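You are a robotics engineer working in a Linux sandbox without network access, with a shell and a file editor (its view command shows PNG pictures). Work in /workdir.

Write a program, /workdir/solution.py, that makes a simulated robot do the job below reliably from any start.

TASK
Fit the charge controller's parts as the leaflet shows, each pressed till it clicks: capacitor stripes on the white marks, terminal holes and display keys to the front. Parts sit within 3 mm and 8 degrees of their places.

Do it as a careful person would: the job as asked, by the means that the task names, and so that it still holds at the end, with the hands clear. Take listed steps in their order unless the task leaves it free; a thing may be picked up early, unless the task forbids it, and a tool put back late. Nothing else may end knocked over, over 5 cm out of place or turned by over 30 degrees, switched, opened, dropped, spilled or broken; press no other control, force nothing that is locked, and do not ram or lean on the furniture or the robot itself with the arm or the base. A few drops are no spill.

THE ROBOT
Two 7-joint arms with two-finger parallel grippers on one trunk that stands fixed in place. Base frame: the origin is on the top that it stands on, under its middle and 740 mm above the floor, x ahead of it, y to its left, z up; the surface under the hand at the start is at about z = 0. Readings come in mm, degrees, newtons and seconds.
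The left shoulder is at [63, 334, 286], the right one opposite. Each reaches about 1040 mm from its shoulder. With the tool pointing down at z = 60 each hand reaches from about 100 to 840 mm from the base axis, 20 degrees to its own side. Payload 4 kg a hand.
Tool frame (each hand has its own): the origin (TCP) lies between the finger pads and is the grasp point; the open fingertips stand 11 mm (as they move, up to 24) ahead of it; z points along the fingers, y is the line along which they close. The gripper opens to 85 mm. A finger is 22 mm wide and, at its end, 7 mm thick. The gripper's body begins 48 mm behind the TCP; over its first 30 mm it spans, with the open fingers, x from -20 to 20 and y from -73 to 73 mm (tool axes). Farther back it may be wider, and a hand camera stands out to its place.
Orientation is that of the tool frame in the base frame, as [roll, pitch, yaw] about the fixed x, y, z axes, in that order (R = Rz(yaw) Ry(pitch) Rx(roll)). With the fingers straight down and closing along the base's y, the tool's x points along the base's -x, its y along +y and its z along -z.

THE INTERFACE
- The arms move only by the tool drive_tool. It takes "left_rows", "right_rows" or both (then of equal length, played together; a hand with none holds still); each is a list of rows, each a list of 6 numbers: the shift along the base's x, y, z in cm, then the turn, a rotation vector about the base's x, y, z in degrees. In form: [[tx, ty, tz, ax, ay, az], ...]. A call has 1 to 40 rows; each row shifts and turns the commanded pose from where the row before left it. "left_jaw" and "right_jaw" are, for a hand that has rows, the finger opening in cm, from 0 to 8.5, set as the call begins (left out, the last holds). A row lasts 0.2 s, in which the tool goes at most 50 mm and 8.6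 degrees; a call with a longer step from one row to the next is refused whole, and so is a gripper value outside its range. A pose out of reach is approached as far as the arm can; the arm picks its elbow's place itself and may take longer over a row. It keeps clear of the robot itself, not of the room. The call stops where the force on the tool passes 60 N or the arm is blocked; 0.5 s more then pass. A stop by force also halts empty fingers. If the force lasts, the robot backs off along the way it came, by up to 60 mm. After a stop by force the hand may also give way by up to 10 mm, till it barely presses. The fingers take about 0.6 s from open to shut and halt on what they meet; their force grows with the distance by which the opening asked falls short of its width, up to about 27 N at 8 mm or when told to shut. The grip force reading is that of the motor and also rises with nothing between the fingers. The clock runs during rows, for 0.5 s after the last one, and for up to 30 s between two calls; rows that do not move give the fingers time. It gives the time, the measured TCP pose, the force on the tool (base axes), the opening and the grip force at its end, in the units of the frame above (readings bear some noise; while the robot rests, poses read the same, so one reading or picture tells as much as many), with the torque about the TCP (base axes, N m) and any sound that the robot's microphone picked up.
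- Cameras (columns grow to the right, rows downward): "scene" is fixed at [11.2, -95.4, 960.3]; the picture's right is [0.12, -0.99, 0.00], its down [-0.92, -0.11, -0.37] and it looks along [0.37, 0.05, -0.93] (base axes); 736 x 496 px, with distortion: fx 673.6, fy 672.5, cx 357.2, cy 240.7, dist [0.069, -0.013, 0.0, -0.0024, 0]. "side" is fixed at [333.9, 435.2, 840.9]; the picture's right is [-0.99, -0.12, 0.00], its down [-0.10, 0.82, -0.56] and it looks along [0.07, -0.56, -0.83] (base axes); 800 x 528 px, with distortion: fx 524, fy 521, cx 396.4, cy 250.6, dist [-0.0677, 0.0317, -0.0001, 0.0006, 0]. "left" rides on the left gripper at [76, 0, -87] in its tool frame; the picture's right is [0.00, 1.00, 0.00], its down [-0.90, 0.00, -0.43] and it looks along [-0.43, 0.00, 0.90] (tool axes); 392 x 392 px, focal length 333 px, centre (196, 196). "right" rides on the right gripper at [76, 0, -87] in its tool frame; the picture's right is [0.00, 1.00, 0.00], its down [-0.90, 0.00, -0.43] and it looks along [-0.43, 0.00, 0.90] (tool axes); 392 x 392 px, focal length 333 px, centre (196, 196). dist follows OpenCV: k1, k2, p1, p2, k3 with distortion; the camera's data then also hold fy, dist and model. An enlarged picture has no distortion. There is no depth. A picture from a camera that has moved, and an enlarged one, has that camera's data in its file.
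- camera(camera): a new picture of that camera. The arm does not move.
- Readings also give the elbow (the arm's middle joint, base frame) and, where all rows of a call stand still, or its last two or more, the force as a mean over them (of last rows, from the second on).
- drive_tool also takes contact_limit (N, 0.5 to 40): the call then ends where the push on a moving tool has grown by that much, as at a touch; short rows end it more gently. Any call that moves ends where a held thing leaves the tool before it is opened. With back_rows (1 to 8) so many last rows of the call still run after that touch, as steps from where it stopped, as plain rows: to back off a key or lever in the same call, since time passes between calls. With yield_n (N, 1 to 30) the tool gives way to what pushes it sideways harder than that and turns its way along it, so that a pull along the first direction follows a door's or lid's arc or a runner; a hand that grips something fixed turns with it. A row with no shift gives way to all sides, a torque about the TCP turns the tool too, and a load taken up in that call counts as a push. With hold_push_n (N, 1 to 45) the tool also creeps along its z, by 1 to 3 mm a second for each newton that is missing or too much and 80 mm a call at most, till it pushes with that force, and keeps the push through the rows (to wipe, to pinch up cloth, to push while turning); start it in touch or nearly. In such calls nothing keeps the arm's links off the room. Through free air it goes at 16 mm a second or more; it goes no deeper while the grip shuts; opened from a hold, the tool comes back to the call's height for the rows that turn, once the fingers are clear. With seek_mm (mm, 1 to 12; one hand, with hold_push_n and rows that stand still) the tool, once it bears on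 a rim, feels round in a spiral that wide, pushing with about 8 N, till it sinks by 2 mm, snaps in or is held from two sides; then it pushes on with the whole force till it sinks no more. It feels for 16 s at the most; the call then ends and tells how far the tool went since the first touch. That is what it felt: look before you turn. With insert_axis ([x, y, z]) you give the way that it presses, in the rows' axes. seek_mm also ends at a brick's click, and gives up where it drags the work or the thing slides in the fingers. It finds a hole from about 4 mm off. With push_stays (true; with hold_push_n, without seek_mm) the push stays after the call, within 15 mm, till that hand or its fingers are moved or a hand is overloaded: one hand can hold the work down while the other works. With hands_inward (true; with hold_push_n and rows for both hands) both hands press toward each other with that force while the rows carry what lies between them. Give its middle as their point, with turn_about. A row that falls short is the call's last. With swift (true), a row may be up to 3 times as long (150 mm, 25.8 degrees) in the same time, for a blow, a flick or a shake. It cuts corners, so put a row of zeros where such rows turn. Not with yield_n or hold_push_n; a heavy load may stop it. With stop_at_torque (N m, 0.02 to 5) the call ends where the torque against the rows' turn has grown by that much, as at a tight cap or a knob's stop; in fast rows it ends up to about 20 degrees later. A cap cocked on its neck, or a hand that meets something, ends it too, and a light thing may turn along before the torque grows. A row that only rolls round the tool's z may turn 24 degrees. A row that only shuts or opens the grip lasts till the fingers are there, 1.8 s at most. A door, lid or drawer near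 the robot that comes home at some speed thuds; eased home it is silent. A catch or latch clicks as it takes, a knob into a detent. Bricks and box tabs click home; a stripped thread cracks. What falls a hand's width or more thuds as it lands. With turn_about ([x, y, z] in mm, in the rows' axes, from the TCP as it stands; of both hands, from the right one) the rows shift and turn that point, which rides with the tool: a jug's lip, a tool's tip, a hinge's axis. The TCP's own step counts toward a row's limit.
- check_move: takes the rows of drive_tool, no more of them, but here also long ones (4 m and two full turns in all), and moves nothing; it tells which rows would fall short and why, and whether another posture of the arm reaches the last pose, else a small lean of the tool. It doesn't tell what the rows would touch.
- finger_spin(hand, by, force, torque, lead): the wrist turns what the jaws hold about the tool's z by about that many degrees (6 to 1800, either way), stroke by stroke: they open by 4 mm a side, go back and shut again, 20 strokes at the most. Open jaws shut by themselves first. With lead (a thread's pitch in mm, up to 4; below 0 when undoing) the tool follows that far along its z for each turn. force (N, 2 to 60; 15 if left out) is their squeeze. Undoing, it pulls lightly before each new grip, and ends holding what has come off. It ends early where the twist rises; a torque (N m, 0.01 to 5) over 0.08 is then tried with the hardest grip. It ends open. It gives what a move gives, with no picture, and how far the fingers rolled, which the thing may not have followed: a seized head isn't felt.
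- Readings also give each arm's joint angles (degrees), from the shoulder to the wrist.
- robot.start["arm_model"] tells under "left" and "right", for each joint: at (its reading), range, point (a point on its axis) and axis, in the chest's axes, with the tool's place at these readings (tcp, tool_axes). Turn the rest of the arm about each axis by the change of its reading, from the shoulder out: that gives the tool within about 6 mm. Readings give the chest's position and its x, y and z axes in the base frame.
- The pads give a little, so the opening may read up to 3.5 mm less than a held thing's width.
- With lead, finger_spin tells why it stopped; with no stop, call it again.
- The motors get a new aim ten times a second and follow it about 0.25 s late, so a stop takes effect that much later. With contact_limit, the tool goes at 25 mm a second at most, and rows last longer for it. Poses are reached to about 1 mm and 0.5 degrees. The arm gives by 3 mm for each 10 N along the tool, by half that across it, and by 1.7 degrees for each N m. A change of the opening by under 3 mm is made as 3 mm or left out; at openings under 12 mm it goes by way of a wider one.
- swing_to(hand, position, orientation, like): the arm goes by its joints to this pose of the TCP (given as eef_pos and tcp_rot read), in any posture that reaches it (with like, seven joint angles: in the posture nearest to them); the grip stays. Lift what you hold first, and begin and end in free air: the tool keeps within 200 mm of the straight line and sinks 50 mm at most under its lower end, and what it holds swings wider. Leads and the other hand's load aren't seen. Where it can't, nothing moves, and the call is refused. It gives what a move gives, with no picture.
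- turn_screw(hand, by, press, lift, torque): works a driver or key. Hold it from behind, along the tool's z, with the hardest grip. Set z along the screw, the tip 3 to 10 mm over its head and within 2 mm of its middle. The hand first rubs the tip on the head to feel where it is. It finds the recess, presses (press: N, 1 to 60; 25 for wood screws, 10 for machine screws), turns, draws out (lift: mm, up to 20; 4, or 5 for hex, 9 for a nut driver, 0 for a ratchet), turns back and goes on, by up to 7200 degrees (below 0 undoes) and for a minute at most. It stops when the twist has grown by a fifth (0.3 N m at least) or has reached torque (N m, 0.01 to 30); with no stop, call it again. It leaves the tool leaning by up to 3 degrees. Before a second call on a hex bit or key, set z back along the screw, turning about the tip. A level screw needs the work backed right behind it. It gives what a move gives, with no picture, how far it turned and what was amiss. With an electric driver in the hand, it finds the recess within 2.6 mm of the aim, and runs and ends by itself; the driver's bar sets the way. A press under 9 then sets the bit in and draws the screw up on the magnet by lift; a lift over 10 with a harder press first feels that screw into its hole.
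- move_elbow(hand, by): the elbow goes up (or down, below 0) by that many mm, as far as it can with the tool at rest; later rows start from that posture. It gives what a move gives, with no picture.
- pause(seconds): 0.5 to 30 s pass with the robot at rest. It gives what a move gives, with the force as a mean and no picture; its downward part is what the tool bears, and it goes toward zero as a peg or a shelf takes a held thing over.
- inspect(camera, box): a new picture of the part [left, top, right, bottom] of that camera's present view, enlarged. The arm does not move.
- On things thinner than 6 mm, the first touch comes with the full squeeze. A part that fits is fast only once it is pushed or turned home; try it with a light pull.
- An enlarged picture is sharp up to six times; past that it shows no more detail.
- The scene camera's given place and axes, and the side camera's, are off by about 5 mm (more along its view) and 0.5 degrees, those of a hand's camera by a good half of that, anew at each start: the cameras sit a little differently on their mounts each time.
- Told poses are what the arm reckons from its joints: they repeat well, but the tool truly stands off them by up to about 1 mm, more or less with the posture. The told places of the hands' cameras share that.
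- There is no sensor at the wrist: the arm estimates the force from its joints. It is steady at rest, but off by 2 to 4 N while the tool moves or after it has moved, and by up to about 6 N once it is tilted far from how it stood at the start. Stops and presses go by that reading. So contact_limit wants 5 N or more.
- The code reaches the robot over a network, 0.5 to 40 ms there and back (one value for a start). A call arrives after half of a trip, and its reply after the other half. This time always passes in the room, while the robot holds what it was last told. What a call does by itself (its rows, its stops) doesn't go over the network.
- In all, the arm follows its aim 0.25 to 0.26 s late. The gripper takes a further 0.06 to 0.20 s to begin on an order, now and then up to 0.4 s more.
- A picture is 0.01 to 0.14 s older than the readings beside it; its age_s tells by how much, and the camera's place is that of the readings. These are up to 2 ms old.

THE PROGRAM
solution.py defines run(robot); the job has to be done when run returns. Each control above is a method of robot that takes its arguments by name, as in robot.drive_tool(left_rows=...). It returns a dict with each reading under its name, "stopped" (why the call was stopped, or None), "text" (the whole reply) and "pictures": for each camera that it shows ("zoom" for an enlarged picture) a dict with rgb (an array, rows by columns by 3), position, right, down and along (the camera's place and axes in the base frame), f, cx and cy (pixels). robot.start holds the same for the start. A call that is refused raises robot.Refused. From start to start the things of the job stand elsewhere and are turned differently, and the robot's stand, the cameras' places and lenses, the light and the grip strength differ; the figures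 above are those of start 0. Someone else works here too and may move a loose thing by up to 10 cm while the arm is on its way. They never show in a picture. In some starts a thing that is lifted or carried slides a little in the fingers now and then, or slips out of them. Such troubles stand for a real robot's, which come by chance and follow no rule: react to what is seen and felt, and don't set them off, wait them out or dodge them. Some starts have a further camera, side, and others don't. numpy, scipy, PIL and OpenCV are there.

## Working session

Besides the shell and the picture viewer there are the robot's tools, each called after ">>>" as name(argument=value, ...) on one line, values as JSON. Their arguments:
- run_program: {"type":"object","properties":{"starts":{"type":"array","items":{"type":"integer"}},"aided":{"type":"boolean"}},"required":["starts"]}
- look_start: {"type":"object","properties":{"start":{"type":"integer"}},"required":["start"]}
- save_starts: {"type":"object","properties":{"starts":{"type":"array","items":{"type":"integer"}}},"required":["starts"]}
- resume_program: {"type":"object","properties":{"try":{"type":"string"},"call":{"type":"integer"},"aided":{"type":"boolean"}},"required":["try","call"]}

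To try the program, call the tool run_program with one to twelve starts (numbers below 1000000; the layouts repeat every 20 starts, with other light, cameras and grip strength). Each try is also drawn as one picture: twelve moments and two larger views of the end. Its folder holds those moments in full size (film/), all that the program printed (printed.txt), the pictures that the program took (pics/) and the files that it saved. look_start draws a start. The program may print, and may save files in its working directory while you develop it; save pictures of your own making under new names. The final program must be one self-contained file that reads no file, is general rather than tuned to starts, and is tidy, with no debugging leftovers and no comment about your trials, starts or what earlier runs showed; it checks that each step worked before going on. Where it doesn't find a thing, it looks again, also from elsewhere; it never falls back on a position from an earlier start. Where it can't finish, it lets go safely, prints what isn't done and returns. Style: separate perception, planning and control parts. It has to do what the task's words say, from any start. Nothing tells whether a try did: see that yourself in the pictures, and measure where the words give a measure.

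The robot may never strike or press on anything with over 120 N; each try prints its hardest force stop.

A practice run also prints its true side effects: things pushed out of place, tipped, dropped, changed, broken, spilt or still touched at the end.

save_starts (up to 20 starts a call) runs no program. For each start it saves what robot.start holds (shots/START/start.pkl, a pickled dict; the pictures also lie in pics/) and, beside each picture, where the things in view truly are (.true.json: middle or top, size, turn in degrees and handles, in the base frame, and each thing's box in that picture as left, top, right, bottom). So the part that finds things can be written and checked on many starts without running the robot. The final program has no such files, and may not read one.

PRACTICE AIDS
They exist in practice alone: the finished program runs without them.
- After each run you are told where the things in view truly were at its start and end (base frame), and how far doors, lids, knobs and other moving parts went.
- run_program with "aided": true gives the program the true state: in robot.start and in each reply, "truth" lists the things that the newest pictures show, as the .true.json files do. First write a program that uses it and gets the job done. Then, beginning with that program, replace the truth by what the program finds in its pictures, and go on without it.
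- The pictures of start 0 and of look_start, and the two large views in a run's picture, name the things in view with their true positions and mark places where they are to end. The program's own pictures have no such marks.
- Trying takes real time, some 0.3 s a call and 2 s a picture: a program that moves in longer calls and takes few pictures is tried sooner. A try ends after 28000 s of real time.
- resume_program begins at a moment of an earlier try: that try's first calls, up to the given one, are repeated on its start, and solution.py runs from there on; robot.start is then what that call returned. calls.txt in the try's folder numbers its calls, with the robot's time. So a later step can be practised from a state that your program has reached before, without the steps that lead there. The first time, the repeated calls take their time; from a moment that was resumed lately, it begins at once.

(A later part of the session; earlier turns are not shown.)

```bash
cd /workdir; cat src/40_plan.py src/41_kin.py src/42_grasp.py
```

```text
# ==========================================================================
# Planning
# ==========================================================================

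def tool_pose(position, angle, pitch=0.0):
    """Fingers down, the tool's x (the camera's side) towards `angle`; at a pitch of 25 the camera looks straight down."""
    return shift(*position) @ turn(z=angle) @ turn(x=180) @ turn(y=pitch)


def looking_at(point, distance, angle, pitch=0.0):
    """The tool's pose at which its camera has `point` in the middle of the picture."""
    camera = tool_pose((0, 0, 0), angle, pitch) @ CAMERA_MOUNT
    return tool_pose(np.asarray(point) - carry(camera, (0, 0, distance)), angle, pitch)


def path(start, end, step):
    """Poses along the straight way from one to the other."""
    way = offset(start, end)
    count = int(np.ceil(max(length(way[:3]) / step, length(way[3:]) / 8.0, 1)))
    return [start @ nudge(way * part / count) for part in range(1, count + 1)]


def raised(pose, height):
    """The pose, lifted to that height if it is lower."""
    return shift(z=max(height - pose[2, 3], 0.0)) @ pose


REST = {"left": tool_pose((300, 320, 220), 270), "right": tool_pose((300, -350, 220), 270)}
RAISED = {"left": tool_pose((412, 329, 660), 360, 40), "right": tool_pose((412, -329, 660), 360, 40)}
CALIBRATION_LOOKS = ((260, 270, 25), (210, 270, -5), (240, 360, 10), (210, 450, 0), (260, 450, 25))
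REVIEW_LOOK = (240, 270, 0)
TRAVEL_HEIGHT = 125.0
PITCHES = range(-30, 71, 5)

# Where on the bench each fixture is sought, at which headings, and the steps from there to further viewpoints.
REGIONS = {"board": ((330, -50, BOARD_HEIGHT), np.arange(-150, -29, 7.5)),
           "left tray": ((330, 190, TRAY_HEIGHT), np.arange(-180, 1, 7.5)),
           "right tray": ((330, -290, TRAY_HEIGHT), np.arange(-180, 1, 7.5))}
SEARCH_STEPS = ((0, 0, 0), (100, 0, 0), (-100, 0, 0), (0, 90, 0), (0, -90, 0))

# The rounds of the search for a lost part: how well a fit must be borne out, and how many sightings are followed up
# near its last known place and in each picture of the rest of the bench.
HUNTS = ((0.55, 3, 2), (0.42, 12, 5))

# Where a part that meets a rim is tried next, across and along the line on which the fingers close, and how firmly.
FEELERS = ((0, 0, 10), (0, 0, 15), (0.8, 0, 10), (-0.8, 0, 10), (0, 0.6, 10), (0, -0.6, 10),
           (0, 0, 23), (1.6, 0, 10), (-1.6, 0, 10), (2.4, 0, 10), (-2.4, 0, 10))


def hunting_order(last, near, far):
    """Where to look for a lost part, at which headings of the hand, and how many sightings to follow up there."""
    places = sorted((np.array([x, y, 0.0]) for x in (190, 340, 500) for y in (210, -50, -310)),
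                    key=lambda place: length(place - last))
    for middles, count in (([last], near), (places, far)):
        for middle, angles in product(middles, ((270, 315), (405, 450))):
            yield middle, angles, count


def side_of(place):
    return "left" if place[1] > -60 else "right"


def overview(point, arm, angles=(270, 315, 360, 405, 450)):
    """A pose from which an arm's camera looks down on the point and a good way round it."""
    poses = [looking_at(point, 340, angle, pitch) for pitch in (20, 5) for angle in angles]
    return min(poses, key=lambda pose: arm.posture(pose)[0] + 0.3 * lean(pose))


def squeezed(kind, held):
    """A part's pose in the tool's frame once the pads have centred it and laid it flat."""
    middle, line = kind.middle(held), held[1, :3]
    if kind.round and abs(line[2]) < 0.72:
        face = unit(line * (1, 1, 0))
    else:
        face = np.sign(line) * (np.abs(line) == np.abs(line).max())
    swing = np.cross(held[:3, :3] @ unit(face), (0, 1, 0))
    return shift(*middle * (1, 0, 1)) @ turn(*unit(swing) * np.degrees(np.arcsin(length(swing)))) @ shift(*-middle) @ held

def bends(matrix):
    """The two sets of turns about z, y and z that make up a rotation."""
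    bend = np.degrees(np.arccos(np.clip(matrix[2, 2], -1, 1)))
    first = np.degrees(np.arctan2(matrix[1, 2], matrix[0, 2]))
    last = heading(inverse(turn(z=first) @ turn(y=bend)) @ matrix)
    return np.array([first, bend, last]), wrapped(np.array([first + 180, -bend, last + 180]))


class Kinematics:
    """An arm's joints: where they put the tool, and which posture suits a pose of the tool.

    Postures to which the robot has found no way are barred.
    """

    MARGINS = np.array([30, 15, 30, 2.5, 30, 10, 20])
    SIDEWAYS, SHOULDER_ROOM = 100.0, 168.0

    def __init__(self, model, chest):
        self.angles, self.ranges = np.array(model["at"]), np.array(model["range"])
        self.points, self.axes = np.array(model["point"]) + chest, np.array(model["axis"])
        self.tool = shift(*np.array(model["tcp"]) + chest)
        self.tool[:3, :3] = np.array(model["tool_axes"]).T
        links = self.links(np.zeros(7))
        joints = [carry(links[i], self.points[i]) for i in (1, 3, 5)] + [self.pose(np.zeros(7))[:3, 3]]
        self.shoulder, (self.upper, self.fore, self.hand) = joints[0], length(np.diff(joints, axis=0))
        self.senses = np.array([np.sign((link[:3, :3] @ axis).sum()) for link, axis in zip(links, self.axes)])
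        self.barred = []

    def links(self, angles):
        links = [np.eye(4)]
        for point, axis, change in zip(self.points, self.axes, angles - self.angles):
            links.append(links[-1] @ shift(*point) @ turn(*axis * change) @ shift(*-point))
        return links

    def pose(self, angles):
        return self.links(angles)[7] @ self.tool

    def outboard(self, points):
        """How far the points stand out beside the room that the robot takes itself."""
        return max(np.abs(np.asarray(points)[..., 1]).max() - abs(self.shoulder[1]) - self.SIDEWAYS, 0.0)

    def is_cramped(self, elbow, wrist, tool):
        """Whether the arm would come too near the trunk or its own shoulder, or reach too far across the trunk."""
        hand = carry(tool, [CAMERA_MOUNT[:3, 3] * 0.5, CAMERA_MOUNT[:3, 3], (0, 0, 0), (0, 0, -100)])
        ahead, out = (np.array([elbow, wrist, hand[0]])[:, :2] * (1, np.sign(self.shoulder[1]))).T
        return (out[0] < 15 or out[1] < -240 or ((ahead[1:] < (140, 130)) & (out[1:] < 200)).any() or
                length(hand - self.shoulder).min() < self.SHOULDER_ROOM)

    def solve(self, tool, swivel):
        """The strain and the joint angles for a tool pose, the elbow turned by `swivel` from its highest place."""
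        wrist = carry(tool, (0, 0, -self.hand))
        reach, way = length(wrist - self.shoulder), unit(wrist - self.shoulder)
        along = (reach ** 2 + self.upper ** 2 - self.fore ** 2) / (2 * reach)
        if reach > self.upper + self.fore - 8 or along >= self.upper:
            return np.inf, None
        hinge = turn(*way * swivel)[:3, :3] @ unit(np.cross(UP, way))
        upper = (way * along + np.cross(way, hinge) * np.sqrt(self.upper ** 2 - along ** 2)) / self.upper
        elbow = self.shoulder + upper * self.upper
        if self.is_cramped(elbow, wrist, tool):
            return np.inf, None
        frame = np.eye(4)
        frame[:3, :3] = np.c_[np.cross(hinge, upper), hinge, upper]
        fold = np.degrees(np.arccos(np.clip(upper @ unit(wrist - elbow), -1, 1)))
        first = min(bends(frame), key=lambda a: abs(a[0]) + abs(a[2]))
        last = min(bends(inverse(frame @ turn(y=fold)) @ tool @ turn(z=180)), key=lambda a: abs(a[0]))
        angles = np.r_[first, fold, last] * self.senses
        if (np.abs(angles - self.ranges.mean(axis=1)) > np.ptp(self.ranges, axis=1) / 2 - self.MARGINS).any():
            return np.inf, None
        if any(np.abs(angles - other).max() < 10 for other in self.barred):
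            return np.inf, None
        camera = carry(tool, CAMERA_MOUNT[:3, 3] * 0.5)
        strain = (swivel / 25) ** 2 + ((angles[[2, 4, 6]] / (90, 90, 120)) ** 2).sum()
        return strain + (self.outboard([elbow, wrist, camera]) / 10) ** 2, angles

    def posture(self, *tools):
        """The least strain with which the arm takes all these poses, and its joint angles for the first."""
        best = np.inf, None
        for swivel in sorted(span(45, 15), key=abs):
            if (swivel / 25) ** 2 < best[0] and self.solve(tools[-1], swivel)[0] < best[0]:
                strains, angles = zip(*(self.solve(tool, swivel) for tool in tools))
                if max(strains) < best[0]:
                    best = max(strains), angles[0]
        return best

    def stages(self, start, end):
        """In how many stages the joints must go from one posture to the other to keep the tool near the straight line."""
        places = np.array([self.pose(start + (end - start) * share)[:3, 3] for share in np.linspace(0, 1, 9)])
        gone = (places - places[0])[:, :2]
        along = np.clip(gone @ gone[-1] / max(gone[-1] @ gone[-1], 1.0), 0, 1)
        aside = length(gone - np.outer(along, gone[-1])).max()
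        dip = min(places[0, 2], places[-1, 2]) - places[:, 2].min()
        return int(np.sqrt(max(aside / 35, dip / 15))) + 1

    def waypoints(self, start, end, share):
        """Poses with their joint angles, that share of the way: on the straight line, and where the joints lead."""
        angles = start + (end - start) * share
        swung = raised(self.pose(angles), TRAVEL_HEIGHT + 15)
        place = (self.pose(start) * (1 - share) + self.pose(end) * share)[:3, 3]
        straight = raised(shift(*place - swung[:3, 3]) @ swung, TRAVEL_HEIGHT + 15)
        _, posture = self.posture(straight)
        if posture is not None and length(posture - angles) < min(0.6 * length(start - angles), 90):
            yield straight, posture
        yield swung, angles



class Relief:
    """How high the things on the bench stand, with a margin round each. One part may be left out."""

    def __init__(self, bench, but=None):
        cells = np.zeros(MAP_SIZE[::-1], np.float32)
        hulls = [carry(pose, hull) for shape, pose in bench.things(but) for hull in shape.hulls]
        for hull in sorted(hulls, key=lambda points: points[:, 2].max()):
            outline = cv2.convexHull(np.round((hull[:, :2] - MAP_CORNER) * 16).astype(np.int32))
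            cv2.fillConvexPoly(cells, outline, max(float(hull[:, 2].max()), 0.0), shift=4)
        strange = cv2.resize(bench.ground.heights(bench.things()), tuple(MAP_SIZE), interpolation=cv2.INTER_NEAREST)
        self.cells = np.maximum(cv2.dilate(cells, disc(1)), strange)

    def heights(self, points):
        x, y = np.clip(np.round(points[..., :2] - MAP_CORNER).astype(int), 0, MAP_SIZE - 1).T
        return self.cells[y, x].T

    def clearance(self, points):
        return float((points[:, 2] - self.heights(points)).min())

    def admits(self, tool, width, opening):
        """Whether the hand touches nothing at that pose, while its fingers go between these two openings."""
        return self.clearance(carry(tool, hand_points(round(width), round(opening)))) > 0.3

    def clearings(self, middle):
        """Places on open table round a point; those that are near and have most room about them are first."""
        room = cv2.distanceTransform((self.cells <= 0).astype(np.uint8), cv2.DIST_L2, 5)
        places = lattice((-215, 150), (-300, 330), (0, 0), 36)[::2] + middle * (1, 1, 0)
        x, y = np.clip(np.round(places[:, :2] - MAP_CORNER).astype(int), 0, MAP_SIZE - 1).T
        order = np.argsort(0.05 * length(places - middle) - np.minimum(room[y, x], 75))
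        return places[order[room[y, x][order] > 33]]


@lru_cache(maxsize=None)
def hand_points(width, opening):
    """Points that fill the hand, in the tool's frame, while its fingers go between these two openings."""
    tip, inner, outer = fingertip(width), width / 2, opening / 2
    finger = np.concatenate([lattice((-11, 11), (inner, outer + 7), (tip - 37, tip), 3),
                             lattice((-8, 8), (outer + 7, outer + 14), (tip - 37, tip - 9), 4),
                             lattice((-20, 20), (inner, outer + 36), (-60, tip - 40), 8)])
    return np.concatenate([finger, finger * (1, -1, 1), lattice((-40, 40), (-48, 48), (-140, -78), 16),
                           lattice((-20, 20), (-48, 48), (-78, -48), 12), lattice((40, 105), (-24, 24), (-125, -75), 10),
                           lattice((-46, 46), (-46, 46), (-350, -140), 23)])


def viewpoints(point, relief, arm, count):
    """Poses from which an arm's camera sees a point: from above first, then aslant from different sides."""
    options = []
    for angle, pitch in product(range(0, 360, 45), (25, 10, -10, 55)):
        tool = looking_at(point, 180, angle, pitch)
        sight = (tool @ CAMERA_MOUNT)[:3, 2]
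        tool = shift(*sight * min((TRAVEL_HEIGHT - tool[2, 3]) / sight[2], 0.0)) @ tool
        strain, angles = arm.posture(tool)
        if strain < 30 and relief.admits(tool, 85, 85):
            options.append((tool, sight, strain, angles))
    chosen = []

    def merit(option):
        _, sight, strain, angles = option
        if not chosen:
            return -2 * length(sight + UP) - 0.03 * strain
        apart = min(length(sight - other[1]) for other in chosen)
        return apart - 0.01 * strain - 0.0005 * np.abs(angles - chosen[-1][3]).max()

    while options and len(chosen) < count:
        chosen.append(options.pop(int(np.argmax([merit(option) for option in options]))))
    return [option[0] for option in chosen]


@dataclass
class Grasp:
    """A way to hold a part.

    tool: its pose in the part's frame as the fingers close. held: the part's
    pose in the tool's frame once they have. width: of the part between the
    pads. extent: of all of it along that line. true: the squeeze hardly turns
    it. firm: it also bears a press. slack: how far the width may turn out otherwise.
    """
    tool: np.ndarray
    held: np.ndarray
    width: float
    extent: float
    true: bool = False
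    firm: bool = False
    cost: float = 0.0
    slack: float = 3.0


def closing_lines(kind, pose):
    """The directions in a part's frame, level enough as it lies, along which fingers can grip it; with their costs."""
    if not kind.round:
        lines = [(np.eye(3)[0], 0.0)] if kind is DISPLAY else [(np.eye(3)[0], 6.0), (np.eye(3)[1], 0.0)]
    elif abs(pose[2, 2]) > 0.98:
        lines = [(turn(z=angle)[:3, 1], abs(angle) / 45) for angle in range(-75, 91, 15)]
    else:
        lines = [(unit(np.cross(pose[2, :3], UP)), 0.0)]
    return [(line, cost) for line, cost in lines + [(UP, 30.0)] if abs(pose[2, :3] @ line) < 0.72]


def flanks(kind, held):
    """What the pads meet of a part at that pose in the tool's frame.

    Gives the places (x, z) on a 1 mm grid, and for each pad how far the part
    stands out there and whether it is flat to the pad.
    """
    corners = carry(held, kind.shape.corners)
    x, z = np.meshgrid(*(np.arange(corners[:, axis].min() + 0.4, corners[:, axis].max(), 1.0) for axis in (0, 2)))
    places, scene, sides = np.c_[x.ravel(), z.ravel()], Scene([(kind.shape, held)]), []
    for side in (1, -1):
        eyes = np.insert(places, 1, 100 * side, axis=1)
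        distance, _, normals = scene.cast(eyes, np.tile((0.0, -side, 0.0), (len(eyes), 1)))
        sides.append((100 - distance, normals[:, 1] * side > 0.96))
    hit = np.isfinite(sides[0][0])
    return places[hit], np.array([out[hit] for out, _ in sides]), np.array([flat[hit] for _, flat in sides])


def grasps(kind, pose):
    """The ways to take a part as it lies, the best first. What stands round it is not considered."""
    middle, upright = kind.middle(pose), lean(pose) < 4
    lowest = pose[2, 3] + kind.tips if upright else carry(pose, kind.shape.corners)[:, 2].min() + 1.2
    alongs, heights = np.reshape(np.meshgrid(span(18, 1.5), lowest - middle[2] + np.array([0, 2, 4, 7, 10, 14])), (2, -1))
    found = []
    for (line, price), sense in product(closing_lines(kind, pose), (1, -1)):
        way = pose[:3, :3] @ line * sense
        frame = tool_pose(middle, np.degrees(np.arctan2(way[0], -way[1])))
        lying = inverse(frame) @ pose
        level = squeezed(kind, lying)
        places, outs, flats = flanks(kind, level)
        extent = 2 * np.abs(carry(lying, kind.shape.corners)[:, 1]).max()
        for pitch in PITCHES:
            axes = turn(y=pitch)[:3, :3][::2, ::2]
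            ends = np.c_[alongs, -heights - 11 * abs(axes[0, 1])]
            across, ahead = np.moveaxis((places - ends[:, None]) @ axes, -1, 0)
            under = (np.abs(across) < 11.5) & (ahead < 0.5)
            outermost = np.where(under[:, None], outs, -99.0).max(axis=2)
            touch = flats & (outs > outermost[..., None] - 0.6) & ((np.abs(across) < 10.5) & (ahead < -0.5))[:, None]
            areas = touch.sum(axis=2)
            for index in np.flatnonzero((areas.min(axis=1) >= 8) & (np.abs(np.diff(outermost)[:, 0]) < 1.5)):
                area, width = areas[index].min(), outermost[index].sum()
                centres = touch[index] @ places / areas[index, :, None]
                if length(centres[0] - centres[1]) < 3:
                    tool = shift(ends[index, 0], 0, ends[index, 1]) @ turn(y=pitch) @ shift(z=-fingertip(width))
                    margin = np.abs(across[index] @ touch[index, 0] / areas[index, 0])
                    cost = (price + (pitch / 12) ** 2 + 150 / area + heights[index] - heights[0] +
                            (centres[0, 0] / 2) ** 2 + (margin / 4) ** 2 + (alongs[index] / 10) ** 2 + (way[2] * 10) ** 2)
                    true = abs(way[2]) < 0.15
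                    found.append(Grasp(inverse(lying) @ tool, inverse(tool) @ level, width, extent,
                                       true, true and area >= 20 and abs(centres[0, 0]) < 5, cost))
    return sorted(found, key=lambda grasp: grasp.cost)


def pinches(kind, pose):
    """Rough ways to take a part across any of its sides, only to bring it into the open. The best are first."""
    points, centre = carry(pose, np.r_[kind.shape.corners, kind.shape.edges[:, 0]]), carry(pose, kind.shape.centre)
    found = []
    for angle, pitch, along, rise in product(range(0, 360, 15), (0, -15, 15, 30, 45), span(12, 4), (1.2, 3.5, 7, 11)):
        height = points[:, 2].min() + rise + 11 * abs(np.sin(np.radians(pitch)))
        tips = tool_pose((*centre[:2], height), angle) @ shift(x=along) @ turn(y=pitch)
        local = carry(inverse(tips), points)
        under = local[(np.abs(local[:, 0]) < 11) & (local[:, 2] < -1.5)]
        if len(under) > 10 and np.ptp(under[:, 1]) > 4:
            ends = under[[under[:, 1].argmin(), under[:, 1].argmax()]]
            width = ends[1, 1] - ends[0, 1]
            tool = inverse(pose) @ tips @ shift(0, ends[:, 1].mean(), -fingertip(width))
            extent = 2 * np.abs(carry(inverse(tool), kind.shape.corners)[:, 1]).max()
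            cost = width / 2 + rise + (pitch / 15) ** 2 + (along / 4) ** 2
            found.append(Grasp(tool, inverse(tool), width, extent, cost=cost, slack=max(0.5 * width, 3.0)))
    return sorted(found, key=lambda grasp: grasp.cost)


def grounded(kind, pose):
    """The pose in which a part, turned like that, stands on the table at the origin."""
    level = shift(*-kind.middle(pose)) @ pose
    return shift(z=-carry(level, kind.shape.corners)[:, 2].min()) @ level


def toppled(kind, pose):
    """How a part comes to rest when it is let go like that."""
    for step in np.geomspace(3, 0.1, 150):
        corners = (kind.shape.corners - kind.shape.centre) @ pose[:3, :3].T
        pose = turn(*unit(np.cross(corners[corners[:, 2].argmin()], UP)) * step) @ pose
    return grounded(kind, pose)


def attitudes(kind, pose):
    """The ways to let a part go, as it lies or tipped, each with how it comes to rest. The gentlest are first."""
    lines = [unit(pose[:3, :3] @ line * (1, 1, 0)) for line, _ in closing_lines(kind, pose)[::3 if kind.round else 1]]
    tipped = [turn(*line * angle) @ pose for line in lines for angle in (90, -90, 75, -75, 60, -60)]
    pairs = [(grounded(kind, each), toppled(kind, each)) for each in (toppled(kind, pose), pose, *tipped)]
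    return sorted(pairs, key=lambda pair: round(carry(pair[0] - pair[1], kind.shape.centre)[2]))


@dataclass
class Plan:
    """An arm, its grasp, how far it opens for it, and the pose to which it brings the part."""
    side: str
    grasp: Grasp
    opening: float
    goal: np.ndarray
    cost: float


def is_foreign(arm, place):
    """Whether a place lies well on the other arm's side."""
    return (place[1] + 60) * np.sign(arm.shoulder[1]) < -110


def before(tool):
    """The pose from which the hand looks at what it is going to take."""
    return raised(tool @ shift(z=-75), TRAVEL_HEIGHT)


def is_steep(tool):
    """Whether the fingers point down enough, and close nearly level, for work on the bench."""
    pitch = np.degrees(np.arctan2(tool[2, 0], -tool[2, 2]))
    return abs(tool[2, 1]) < 0.2 and PITCHES[0] - 3 < pitch < PITCHES[-1] + 3


def spares_table(tool, width):
    """Whether the hand can work at that pose over bare table."""
    return is_steep(tool) and carry(tool, hand_points(round(width), round(width + 5)))[:, 2].min() > 0.3


def assorted(ways, serves):
    """Of the grasps that serve, the first for each direction of the hand."""
    chosen = {}
    for way in ways:
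        direction = tuple(np.round(way.tool[:3, :3], 1).flat)
        if direction not in chosen and serves(way):
            chosen[direction] = way
    return list(chosen.values())


class Planner:
    """Finds the moves for one part, among the other things as they stand."""

    EASY, HARD = 12.0, 60.0
    GAPS = 12.0, 5.0, 2.5

    def __init__(self, bench, part, arms):
        self.bench, self.part, self.kind, self.arms = bench, part, part.kind, arms
        self.relief, self.strains, self.limit = Relief(bench, part), {}, self.HARD

    def strain(self, side, tool):
        """How hard it is for an arm to come to that pose from above; remembered for poses that are alike."""
        key = side, *np.round(tool[:3, :3], 1).flat, *np.round(tool[:3, 3] / 25)
        if key not in self.strains:
            arm = self.arms[side]
            strain = arm.posture(before(tool), raised(tool, TRAVEL_HEIGHT), tool)[0]
            self.strains[key] = strain + 25 * is_foreign(arm, tool[:3, 3])
        return self.strains[key] if self.strains[key] < self.limit else np.inf

    def takers(self, pose, grasp, gap=GAPS[-1]):
        """The arms that can take the part at a pose with that grasp, opening so much wider than it is."""
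        tool = pose @ grasp.tool
        room = self.relief.admits(tool, grasp.width, grasp.extent + gap)
        return {side for side in self.arms if room and self.strain(side, tool) < np.inf}

    def deliveries(self, grasp, goals):
        """The arms and goals to which a grasp can bring the part, with their costs."""
        for goal in goals:
            tool = goal @ inverse(grasp.held)
            if is_steep(tool) and self.relief.admits(tool, grasp.width, grasp.width + 5):
                for side in self.arms:
                    cost = self.strain(side, tool) + ((180 - lean(tool)) / 20) ** 2
                    if cost < self.limit:
                        yield side, goal, cost

    def move(self, pose, ways, goals):
        """The easiest plan that takes the part at a pose in one of these ways to one of the goals, or None."""
        best = None
        for grasp in ways:
            if best and grasp.cost > best.cost - 2:
                break
            tool = pose @ grasp.tool
            gap = next((gap for gap in self.GAPS if self.relief.admits(tool, grasp.width, grasp.extent + gap)), None)
            for side, goal, cost in self.deliveries(grasp, goals if gap else ()):
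                cost += grasp.cost + 12 / gap + self.strain(side, tool)
                if cost < (best.cost if best else np.inf):
                    best = Plan(side, grasp, grasp.extent + gap, goal, cost)
        return best

    @cached_property
    def spots(self):
        """For each place on open table, but that where the part lies, the poses there in all headings."""
        here = self.part.last if self.part.pose is None else self.part.pose[:3, 3]
        return [[shift(*place) @ turn(z=angle) for angle in range(0, 360, 15)]
                for place in self.relief.clearings(self.bench.board.pose[:3, 3]) if length(place - here) > 35]

    def lay_down(self, ways, release, suits=None):
        """A plan that lets the part go in that attitude, at the best place that has a suitable spot; or None."""
        pose = self.part.pose
        ways = assorted(ways, lambda way: spares_table(release @ inverse(way.held), way.width) and self.takers(pose, way))
        plans = (self.move(pose, ways, [spot @ release for spot in spots if not suits or suits(spot)]) for spots in self.spots if ways)
        return next(filter(None, plans), None)

    def leads_on(self, rest, homes):
        """A test of spots: whether the part, resting there even a little askew, can be taken to one of `homes`."""
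        onward = assorted(grasps(self.kind, rest), lambda way: way.true and any(self.deliveries(way, homes)))
        onward = [(way, {side for side, _, _ in self.deliveries(way, homes)}) for way in onward]
        return lambda spot: any(all(sides & self.takers(spot @ turn(z=error) @ rest, way, 5) for error in (0, -7, 7))
                                for way, sides in onward)

    def prepare(self, ways, homes):
        """A plan that lays the part down so that the next move can take it to one of `homes`, or None."""
        plans = (self.lay_down(ways, release, self.leads_on(rest, homes))
                 for release, rest in attitudes(self.kind, self.part.pose) if lean(rest) < 105)
        return next(filter(None, plans), None)

    def turn_over(self, ways):
        """A plan that lays the part down elsewhere, as nearly upright as it will lie, or None."""
        pairs = sorted(attitudes(self.kind, self.part.pose), key=lambda pair: lean(pair[1]) // 40)
        return next(filter(None, (self.lay_down(ways, release) for release, _ in pairs)), None)

    def free(self):
        """A plan that gets the part out of a tight place as it lies, or None."""
        pose = self.part.pose
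        return self.lay_down(self.untried(pinches(self.kind, pose)), grounded(self.kind, pose))

    def untried(self, ways):
        """The grasps that are not like one that has failed."""
        return [way for way in ways
                if all(length(offset(way.held, miss) / (2, 2, 2, 12, 12, 12)) > 1 for miss in self.part.misses)]

    def next_move(self):
        """The next move on the part's way to its seat, or None; and the site in which it ends, or None.

        A part that lies badly goes by way of a slot, or is first laid down
        elsewhere. Two easy moves are better than a hard one.
        """
        part = self.part
        seats, slots = part.seat.turns(self.kind.period), self.bench.vacancies(self.kind)
        ways = self.untried(grasps(self.kind, part.pose))
        routes = (([way for way in ways if way.firm], seats),
                  ([way for way in ways if way.true and not part.site], slots),
                  ([way for way in ways if way.true], seats))
        for self.limit in (self.HARD,) if part.site else (self.EASY, self.HARD):
            for choice, sites in routes:
                plan = self.move(part.pose, choice, [site.pose for site in sites])
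                if plan:
                    return plan, min(sites, key=lambda site: length(offset(site.pose, plan.goal)))
            plan = self.prepare(ways, [site.pose for site in seats + slots])
            if plan:
                return plan, None
        return self.turn_over(ways) or self.free(), None

    def riddance(self, side, tool, held, width):
        """A pose in which an arm can lay down the part that it holds so: on open table, or else where it is."""
        grasp, pose = Grasp(inverse(held), held, width, width), tool @ held
        for (release, _), spots in product(attitudes(self.kind, pose), self.spots[:12]):
            options = [option for option in self.deliveries(grasp, spots @ release) if option[0] == side]
            _, goal, cost = min(options, key=lambda option: option[2], default=(side, None, np.inf))
            if cost < 2 * self.EASY:
                return goal
        return shift(z=-self.relief.clearance(carry(pose, self.kind.shape.corners))) @ pose

    def press(self):
        """The side and the tool's pose for pressing on the part's top with shut fingers, or None."""
        top = carry(self.part.pose, (0, 0, self.kind.size[2] + fingertip(0)))
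        tools = [tool_pose(top, heading(self.part.pose) + angle) for angle in range(0, 360, 45)]
        options = [(side, tool) for side in self.arms for tool in tools
                   if self.relief.admits(shift(z=-2) @ tool, 0, 0) and self.strain(side, tool) < np.inf]
        return min(options, key=lambda option: self.strain(*option), default=None)
```

```bash
cd /workdir; cat src/50_arm.py src/60_job.py
```

```text
# ==========================================================================
# Control
# ==========================================================================

class Setback(Exception):
    """A step didn't work."""


class Lost(Exception):
    """A part can't be fitted."""


class Arm:
    """One arm with its gripper and its camera.

    The tool's told position is steadily a little off the one that its
    camera's place implies. All poses here are those of the camera.
    """

    def __init__(self, robot, side):
        self.robot, self.side, self.reply = robot, side, robot.start
        self.lens = robot.start["pictures"][side]
        self.kinematics = Kinematics(robot.start["arm_model"][side], np.array(robot.start["chest position"]))
        self.correction, self.clicked = np.eye(4), False
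        self.load, self.held, self.width = None, np.eye(4), 0.0
        self.pose = self.aim = View(self.lens).tool
        self.bias = self.pose[:3, 3] - self.reading("eef_pos")

    def reading(self, name):
        return np.array(self.reply[f"{self.side}_{name}"], float)

    @property
    def opening(self):
        return float(self.reading("opening"))

    def fingers(self):
        return gripper_shape(self.opening), self.pose

    def height_over(self, site):
        """How far the load stands over a site."""
        return (self.pose @ self.held)[2, 3] - site.pose[2, 3]

    def take(self, reply):
        """Notes what a move reports. Tells whether it ran to its end."""
        self.reply = reply
        self.pose = shift(*self.reading("eef_pos") + self.bias)
        self.pose[:3, :3] = Rotation.from_euler("xyz", self.reading("tcp_rot"), degrees=True).as_matrix()
        self.clicked |= any(sound in str(reply.get("heard")) for sound in ("snap", "click"))
        if self.load and self.opening < 0.4 * self.width:
            self.load.lose(self.pose[:3, 3] * (1, 1, 0))
            self.load, self.aim = None, self.pose
            raise Setback("it slipped out of the fingers")
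        return not reply["stopped"]

    def drive(self, rows, jaw=None, **options):
        options[f"{self.side}_rows"] = [[float(value) for value in row] for row in rows]
        if jaw is not None:
            options[f"{self.side}_jaw"] = float(np.clip(jaw, 0, 85)) / 10
        return self.take(self.robot.drive_tool(**options))

    def move(self, *targets, jaw=None, step=40.0, rest=2, **options):
        """Goes straight through the targets. Tells whether it got to the last one."""
        poses = [self.aim]
        for target in targets:
            poses += path(poses[-1], target, step)
        rows = [np.r_[(b[:3, 3] - a[:3, 3]) / 10, rotation_vector(b @ inverse(a))] for a, b in zip(poses, poses[1:])]
        rows += [np.zeros(6)] * rest
        ended = all(self.drive(rows[first:first + 40], jaw, **options) for first in range(0, len(rows), 40))
        return self.arrive(targets[-1], ended)

    def arrive(self, target, ended):
        miss = offset(self.pose, target)
        there = ended and length(miss[:3]) < 3.0 and length(miss[3:]) < 1.5
        self.aim = target if there else self.pose
        return there

    def swing(self, target, angles):
        """Goes by the joints to a pose, in the posture nearest to these angles. Tells whether the arm would."""
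        turns = Rotation.from_matrix(target[:3, :3]).as_euler("xyz", degrees=True)
        try:
            reply = self.robot.swing_to(hand=self.side, position=(target[:3, 3] - self.bias).tolist(),
                                        orientation=turns.tolist(), like=angles.tolist())
        except self.robot.Refused as why:
            note("REFUSED", self.reading("joint angles"), angles, str(why)[:300])
            return False
        self.arrive(target, self.take(reply))
        if reply["stopped"]:
            raise Setback("the arm was stopped on its way")
        return True

    def rise(self):
        """Goes straight up to where nothing is in the way."""
        if self.aim[2, 3] < TRAVEL_HEIGHT - 3:
            self.move(raised(self.aim, TRAVEL_HEIGHT), rest=1)
            if self.pose[2, 3] < TRAVEL_HEIGHT - 15:
                raise Setback("the arm was stopped on its way up")

    def cross(self, target, goal):
        """Swings to a pose and posture, in stages where the way is long. Tells whether it got there."""
        for _ in range(8):
            now = self.reading("joint angles")
            stages = self.kinematics.stages(now, goal)
            if stages == 1 and self.swing(target, goal):
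                return True
            if not any(self.swing(*point) for point in self.kinematics.waypoints(now, goal, 1 / max(stages, 2))):
                self.move(shift(*unit(target[:3, 3] + 100 * UP - self.aim[:3, 3]) * 60) @ self.aim)
        return False

    def travel(self, target, *later):
        """Goes up, and across to over the target, in a posture that also suits the poses that come later."""
        above = raised(target, TRAVEL_HEIGHT)
        for _ in range(2):
            _, goal = self.kinematics.posture(above, *later)
            if goal is None:
                break
            self.rise()
            if self.cross(above, goal):
                return
            self.kinematics.barred.append(goal)
        raise Setback("the arm finds no way there")

    def push(self, force):
        """Presses straight down with that force."""
        self.drive([np.zeros(6)] * 4, hold_push_n=force, insert_axis=[0, 0, -1])
        self.aim = self.pose

    def set_jaw(self, opening):
        self.drive([np.zeros(6)] * 3, opening)

    def release(self):
        """Lets go of the load and draws back."""
        self.load = None
        self.set_jaw(self.opening + 5)
        self.move(shift(z=25) @ self.aim, step=10, rest=0)

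    def peer(self, tool, *zoom):
        """Takes a picture from a pose, with empty fingers well apart."""
        self.travel(tool)
        if not self.load and self.opening < 80:
            self.set_jaw(85)
        return self.look(*zoom)

    def look(self, point=None, radius=None):
        """A picture of the hand's camera; with a point, enlarged to the ball of that radius round it."""
        if point is None:
            reply = self.robot.camera(camera=self.side)
        else:
            size, focal = self.lens["rgb"].shape[0], self.lens["f"]
            local = carry(inverse(self.pose @ CAMERA_MOUNT @ self.correction), point)
            half = int(np.clip(radius * focal / local[2], size / 12 + 1, size / 2))
            middle = np.clip(local[:2] / local[2] * focal + (self.lens["cx"], self.lens["cy"]), half, size - half)
            left, top = (int(value) - half for value in middle)
            reply = self.robot.inspect(camera=self.side, box=[left, top, left + 2 * half, top + 2 * half])
        picture, = reply["pictures"].values()
        view = View(picture, self.correction)
        self.bias += 0.25 * (view.tool[:3, 3] - self.reading("eef_pos") - self.bias)
        self.pose = view.tool
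        return view


class Job:
    """The steps of the work, each checked before the next."""

    STEPS = 30

    def __init__(self, robot):
        self.robot, self.bench = robot, Bench()
        self.arms = {side: Arm(robot, side) for side in REST}
        self.reach = {side: arm.kinematics for side, arm in self.arms.items()}

    def use(self, side, place=(0, 0, 0)):
        """The arm of that side, once the other is out of its way to that place."""
        arm = self.arms[side]
        other, = (each for each in self.arms.values() if each is not arm)
        aside = (RAISED if is_foreign(arm.kinematics, place) else REST)[other.side]
        if length(offset(other.pose, aside)[:3]) > 10:
            other.travel(aside)
        return arm

    def around(self, arm, *but):
        """What an arm's camera may have in view, leaving out some things."""
        load = [(arm.load.kind.shape, arm.pose @ arm.held)] if arm.load and arm.load not in but else []
        return self.bench.things(*but) + [arm.fingers()] + load

    # Looking

    def survey(self):
        """Finds the board and the trays, and how the hands' cameras sit."""
        bench, board = self.bench, self.bench.board
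        view = View(self.robot.start["pictures"]["scene"])
        bench.ground.note(view)
        for fixture in (board, *bench.trays):
            middle, headings = REGIONS[fixture.name]
            _, fixture.pose = locate(view, bench.contents(fixture), middle, 200, headings)
        self.sight(self.use(board.side), board, REGIONS[board.name][1])
        for tray in bench.trays:
            arm, views = self.use(tray.side), []
            for look in CALIBRATION_LOOKS:
                views.append(arm.peer(looking_at(board.pose[:3, 3], *look), board.pose[:3, 3], 125))
                bench.ground.note(views[-1])
            arm.correction, board.pose, support = calibrate(views, board.pose)
            note("cal", arm.side, offset(np.eye(4), arm.correction), board.pose[:3, 3], heading(board.pose), support)
            self.sight(arm, tray, REGIONS[tray.name][1])

    def sight(self, arm, fixture, headings=None):
        """Looks for a fixture where it was last seen, and failing that from other places."""
        region = REGIONS[fixture.name][0]
        headings = heading(fixture.pose) + span(37.5, 7.5) if headings is None else headings
        middles = [np.r_[fixture.pose[:2, 3], region[2]], *(np.add(region, step) for step in SEARCH_STEPS)]
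        for middle in middles:
            for _ in range(2):
                view = arm.peer(overview(middle, arm.kinematics))
                self.bench.ground.note(view)
                fit = find_fixture(view, self.bench.contents(fixture), middle, 130, headings)
                note("fixture", fixture.name, offset(fixture.pose, fit.pose), fit.support)
                centred = length((fit.pose[:3, 3] - middle)[:2]) < 35
                if centred and fit.support > 0.33:
                    fixture.pose = fit.pose
                    return
                if centred or fit.support < 0.25:
                    break
                middle = np.r_[fit.pose[:2, 3], region[2]]
        raise Setback(f"the {fixture.name} is not to be seen")

    def sight_close(self, arm, fixture):
        """Refines a fixture's pose from just over it. Tells whether it is still there."""
        fit = find_again(arm.look(), fixture, self.around(arm, fixture))
        note("close", fixture.name, offset(fixture.pose, fit.pose), fit.support)
        if fit.support > 0.45:
            fixture.pose = fit.pose
        return fit.support > 0.45

    def sight_load(self, arm):
        """Finds where the part now sits between the fingers."""
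        kind = arm.load.kind
        note("CUR", arm.held)
        view = arm.look(kind.middle(arm.pose @ arm.held), 30)
        fit = find_held(view, kind, arm.held, self.around(arm, arm.load))
        note("hand", offset(view.tool @ arm.held, fit.pose), fit.support)
        if fit.support < 0.3:
            raise Setback("it has turned in the fingers")
        arm.held = inverse(view.tool) @ fit.pose

    def examine(self, part, album, point, support):
        """Looks at a point from several sides. Tells whether the part lies there, and if so notes its pose."""
        arm, bench = self.use(side_of(point)), self.bench
        views = [arm.peer(tool, point, 48) for tool in viewpoints(point, Relief(bench), arm.kinematics, 4)]
        fit = find_loose(views, album, point, bench.things(), bench.sites_for(part)) if len(views) > 1 else None
        if fit and fit.support > support:
            part.settle(fit.pose)
        return part.pose is not None

    def scan(self, album, last, near, far):
        """The places where a part may lie, from pictures round its last known place and then of all the bench."""
        tried = []
        for middle, angles, count in hunting_order(last, near, far):
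            arm = self.use(side_of(middle))
            tool = overview(middle, arm.kinematics, angles)
            if arm.kinematics.posture(tool)[1] is None:
                continue
            view = arm.peer(tool)
            self.bench.ground.note(view)
            for point in sightings(view, album, self.bench, arm.fingers(), last)[:count]:
                note("sighting", point)
                if all(length((point - other)[:2]) > 10 for other in tried):
                    tried.append(point)
                    yield point

    def hunt(self, part):
        """Seeks a part, beginning with the site at which it was lost. The board and the trays may have moved too."""
        bench, album = self.bench, Album(part.kind)
        sites = [site for site in bench.sites_for(part) if length((site.pose[:3, 3] - part.last)[:2]) < 10]
        for fixture in sorted((bench.board, *bench.trays), key=lambda each: each.side == side_of(part.last)):
            self.sight(self.use(fixture.side), fixture)
        for support, near, far in HUNTS:
            points = chain((part.kind.middle(site.pose) for site in sites[:1]), self.scan(album, part.last, near, far))
            if any(self.examine(part, album, point, support) for point in points):
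                return
        raise Lost("it is nowhere to be seen")

    def review(self):
        """Looks at each fitted part again. One that isn't seen home in its seat is to be sought."""
        board = self.bench.board
        arm = self.use(board.side)
        arm.peer(looking_at(board.pose[:3, 3], *REVIEW_LOOK))
        if not self.sight_close(arm, board):
            self.sight(arm, board)
            arm.peer(looking_at(board.pose[:3, 3], *REVIEW_LOOK))
        for part in self.bench.parts:
            middle = part.kind.middle(part.pose)
            fit = find_proud(arm.look(middle, 35), part.kind, part.pose, self.around(arm, part))
            note("review", part.kind.name, offset(part.pose, fit.pose), fit.support)
            if fit.support < 0.35 or length(offset(part.pose, fit.pose)[:3]) > 2.5:
                part.lose(middle)

    # Handling

    def pick(self, arm, part, plan):
        """Takes a part up, and notes how it sits between the fingers."""
        kind, grasp, expected = part.kind, plan.grasp, part.pose
        tool = expected @ grasp.tool
        arm.travel(before(tool), tool)
        arm.move(before(tool), jaw=plan.opening)
        part.lose(kind.middle(expected))
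        views = [arm.look(kind.middle(expected), 35)]
        fit = find_near(views, kind, expected, self.around(arm), 6)
        note("above", offset(expected, fit.pose), fit.support)
        if fit.support < 0.4 or length(offset(expected, fit.pose)[:3]) > 5:
            raise Setback("it is not in its place")
        tool = fit.pose @ grasp.tool
        part.misses += (grasp.held,)
        if not (arm.move(shift(z=35) @ tool, contact_limit=15) and arm.move(tool, step=5, contact_limit=8)):
            raise Setback("the fingers met something")
        views.append(arm.look(kind.middle(fit.pose), 28))
        near = find_near(views[1:], kind, fit.pose, self.around(arm), 1.6)
        pose = find_near(views, kind, fit.pose, self.around(arm), 0).pose
        note("at", offset(fit.pose, pose), near.support)
        if near.support < 0.33:
            raise Setback("it is not between the fingers")
        arm.set_jaw(0)
        if abs(arm.opening - grasp.width) > grasp.slack:
            arm.set_jaw(plan.opening)
            raise Setback("the fingers did not get hold of it")
        part.misses, part.clicked = part.misses[:-1], False
        arm.load, arm.held, arm.width = part, squeezed(kind, inverse(views[-1].tool) @ pose), grasp.width
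        arm.move(shift(z=kind.lead + 4) @ arm.aim, step=4, rest=0)

    def enter(self, arm, site):
        """Feels the held part into a seat or a slot."""
        kind = arm.load.kind
        entered = min(kind.lead - 1.2, 4.5)
        arm.travel(*[site.pose @ inverse(arm.held)] * 2)
        arm.clicked = False
        for attempt, (across, along, force) in enumerate(FEELERS):
            arm.move(shift(z=kind.lead + 10) @ site.pose @ inverse(arm.held), step=5 if attempt else 40)
            if not self.sight_close(arm, site.fixture):
                self.sight(arm, site.fixture)
                arm.travel(*[site.pose @ inverse(arm.held)] * 2)
                continue
            self.sight_load(arm)
            tool = site.pose @ inverse(arm.held)
            tool = shift(*np.cross(tool[:3, 1], UP) * across + tool[:3, 1] * along) @ tool
            arm.move(shift(z=kind.lead + 2.5) @ tool, step=5)
            arm.move(shift(z=-3) @ tool, step=2, rest=0, contact_limit=6)
            note("touch", offset(site.pose, arm.pose @ arm.held))
            for push in sorted({10, force, 15 if kind.stiff else 10}):
                if arm.height_over(site) > entered and not arm.clicked:
                    arm.push(push)
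                    note("rim", arm.height_over(site))
            if arm.height_over(site) <= entered or arm.clicked:
                return
        raise Setback("it does not go in")

    def insert(self, arm, site):
        """Sets the held part in a site. In its seat it is pressed, as far as the grip bears it, till it clicks."""
        part = arm.load
        self.enter(arm, site)
        part.site = site
        for force in (15, 19, 23, 26) if part.seated else (8,):
            if not arm.clicked and arm.height_over(site) > -1.5:
                arm.push(force)
                note("push", force, arm.height_over(site), arm.clicked)
        part.clicked = arm.clicked and part.seated
        arm.release()

    def lay(self, arm, goal):
        """Lays the held part down on the table. It may roll or tip, so it is to be sought there."""
        part, tool = arm.load, goal @ inverse(arm.held)
        arm.travel(tool, tool)
        if arm.move(shift(z=15) @ tool, contact_limit=15):
            arm.move(shift(z=-4) @ tool, step=2, rest=0, contact_limit=5)
        note("laid", (arm.pose @ arm.held)[2, 3] - goal[2, 3])
        part.lose(part.kind.middle(goal))
        arm.release()

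    def press(self, part):
        """Presses on the top of a part that stands in its seat, till it clicks."""
        kind, seat = part.kind, part.site
        plan = Planner(self.bench, part, self.reach).press()
        if plan is None:
            raise Setback("there is no room to press on it")
        arm, tool = self.use(plan[0]), plan[1]
        arm.travel(before(tool), tool)
        arm.move(before(tool), jaw=0)
        fit = find_proud(arm.look(kind.middle(seat.pose), 35), kind, seat.pose, self.around(arm, part))
        note("seated", offset(seat.pose, fit.pose), fit.support)
        if fit.support < 0.4:
            part.lose(kind.middle(seat.pose))
            raise Setback("it does not stand in its seat")
        arm.clicked = False
        arm.move(shift(z=kind.lead + 4) @ tool)
        arm.move(shift(z=-3) @ tool, step=2, rest=0, contact_limit=6)
        for force in (15, 22, 29, 36):
            if not arm.clicked:
                arm.push(force)
                note("push", force, arm.pose[2, 3] - tool[2, 3], arm.clicked)
        part.clicked = arm.clicked
        arm.move(shift(z=25) @ arm.aim, step=10)

    def empty_hands(self):
        for arm in self.arms.values():
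            if arm.load:
                planner = Planner(self.bench, arm.load, self.reach)
                self.lay(arm, planner.riddance(arm.side, arm.pose, arm.held, arm.width))

    # The order of the work

    def advance(self, part):
        """Takes the next step towards fitting a part."""
        self.empty_hands()
        if part.pose is None:
            return self.hunt(part)
        if part.seated:
            return self.press(part)
        plan, site = Planner(self.bench, part, self.reach).next_move()
        if plan is None:
            raise Lost("there is no way to take it up")
        arm = self.use(plan.side, part.pose[:3, 3])
        note("plan", site and site.fixture.name, arm.side, 180 - lean(part.pose @ plan.grasp.tool), 180 - lean(plan.goal @ inverse(plan.grasp.held)), plan.grasp.width, plan.opening, plan.goal[:3, 3])
        self.pick(arm, part, plan)
        if site:
            self.insert(arm, site)
        else:
            self.lay(arm, plan.goal)

    def fit(self, part):
        note("=====", part.kind.name)
        for _ in range(self.STEPS):
            try:
                self.advance(part)
            except Setback as setback:
                note("TROUBLE", setback)
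                print(f"{part.kind.name}: {setback}")
            if part.fitted:
                return
        raise Lost("it could not be fitted")

    def work(self):
        self.survey()
        for _ in range(3):
            for part in self.bench.parts:
                if not part.fitted:
                    self.fit(part)
            self.review()
            if all(part.fitted for part in self.bench.parts):
                return

    def withdraw(self):
        """Lets go of anything held and takes both hands clear."""
        with suppress(Setback):
            self.empty_hands()
        for arm in self.arms.values():
            with suppress(Setback):
                arm.travel(REST[arm.side])


def run(robot):
    job = Job(robot)
    try:
        job.work()
    except (Setback, Lost) as trouble:
        print(f"Stopped: {trouble}.")
    job.withdraw()
    left = [part.kind.name for part in job.bench.parts if not part.fitted]
    print(f"Not fitted: {', '.join(left)}." if left else "All parts are fitted.")
```

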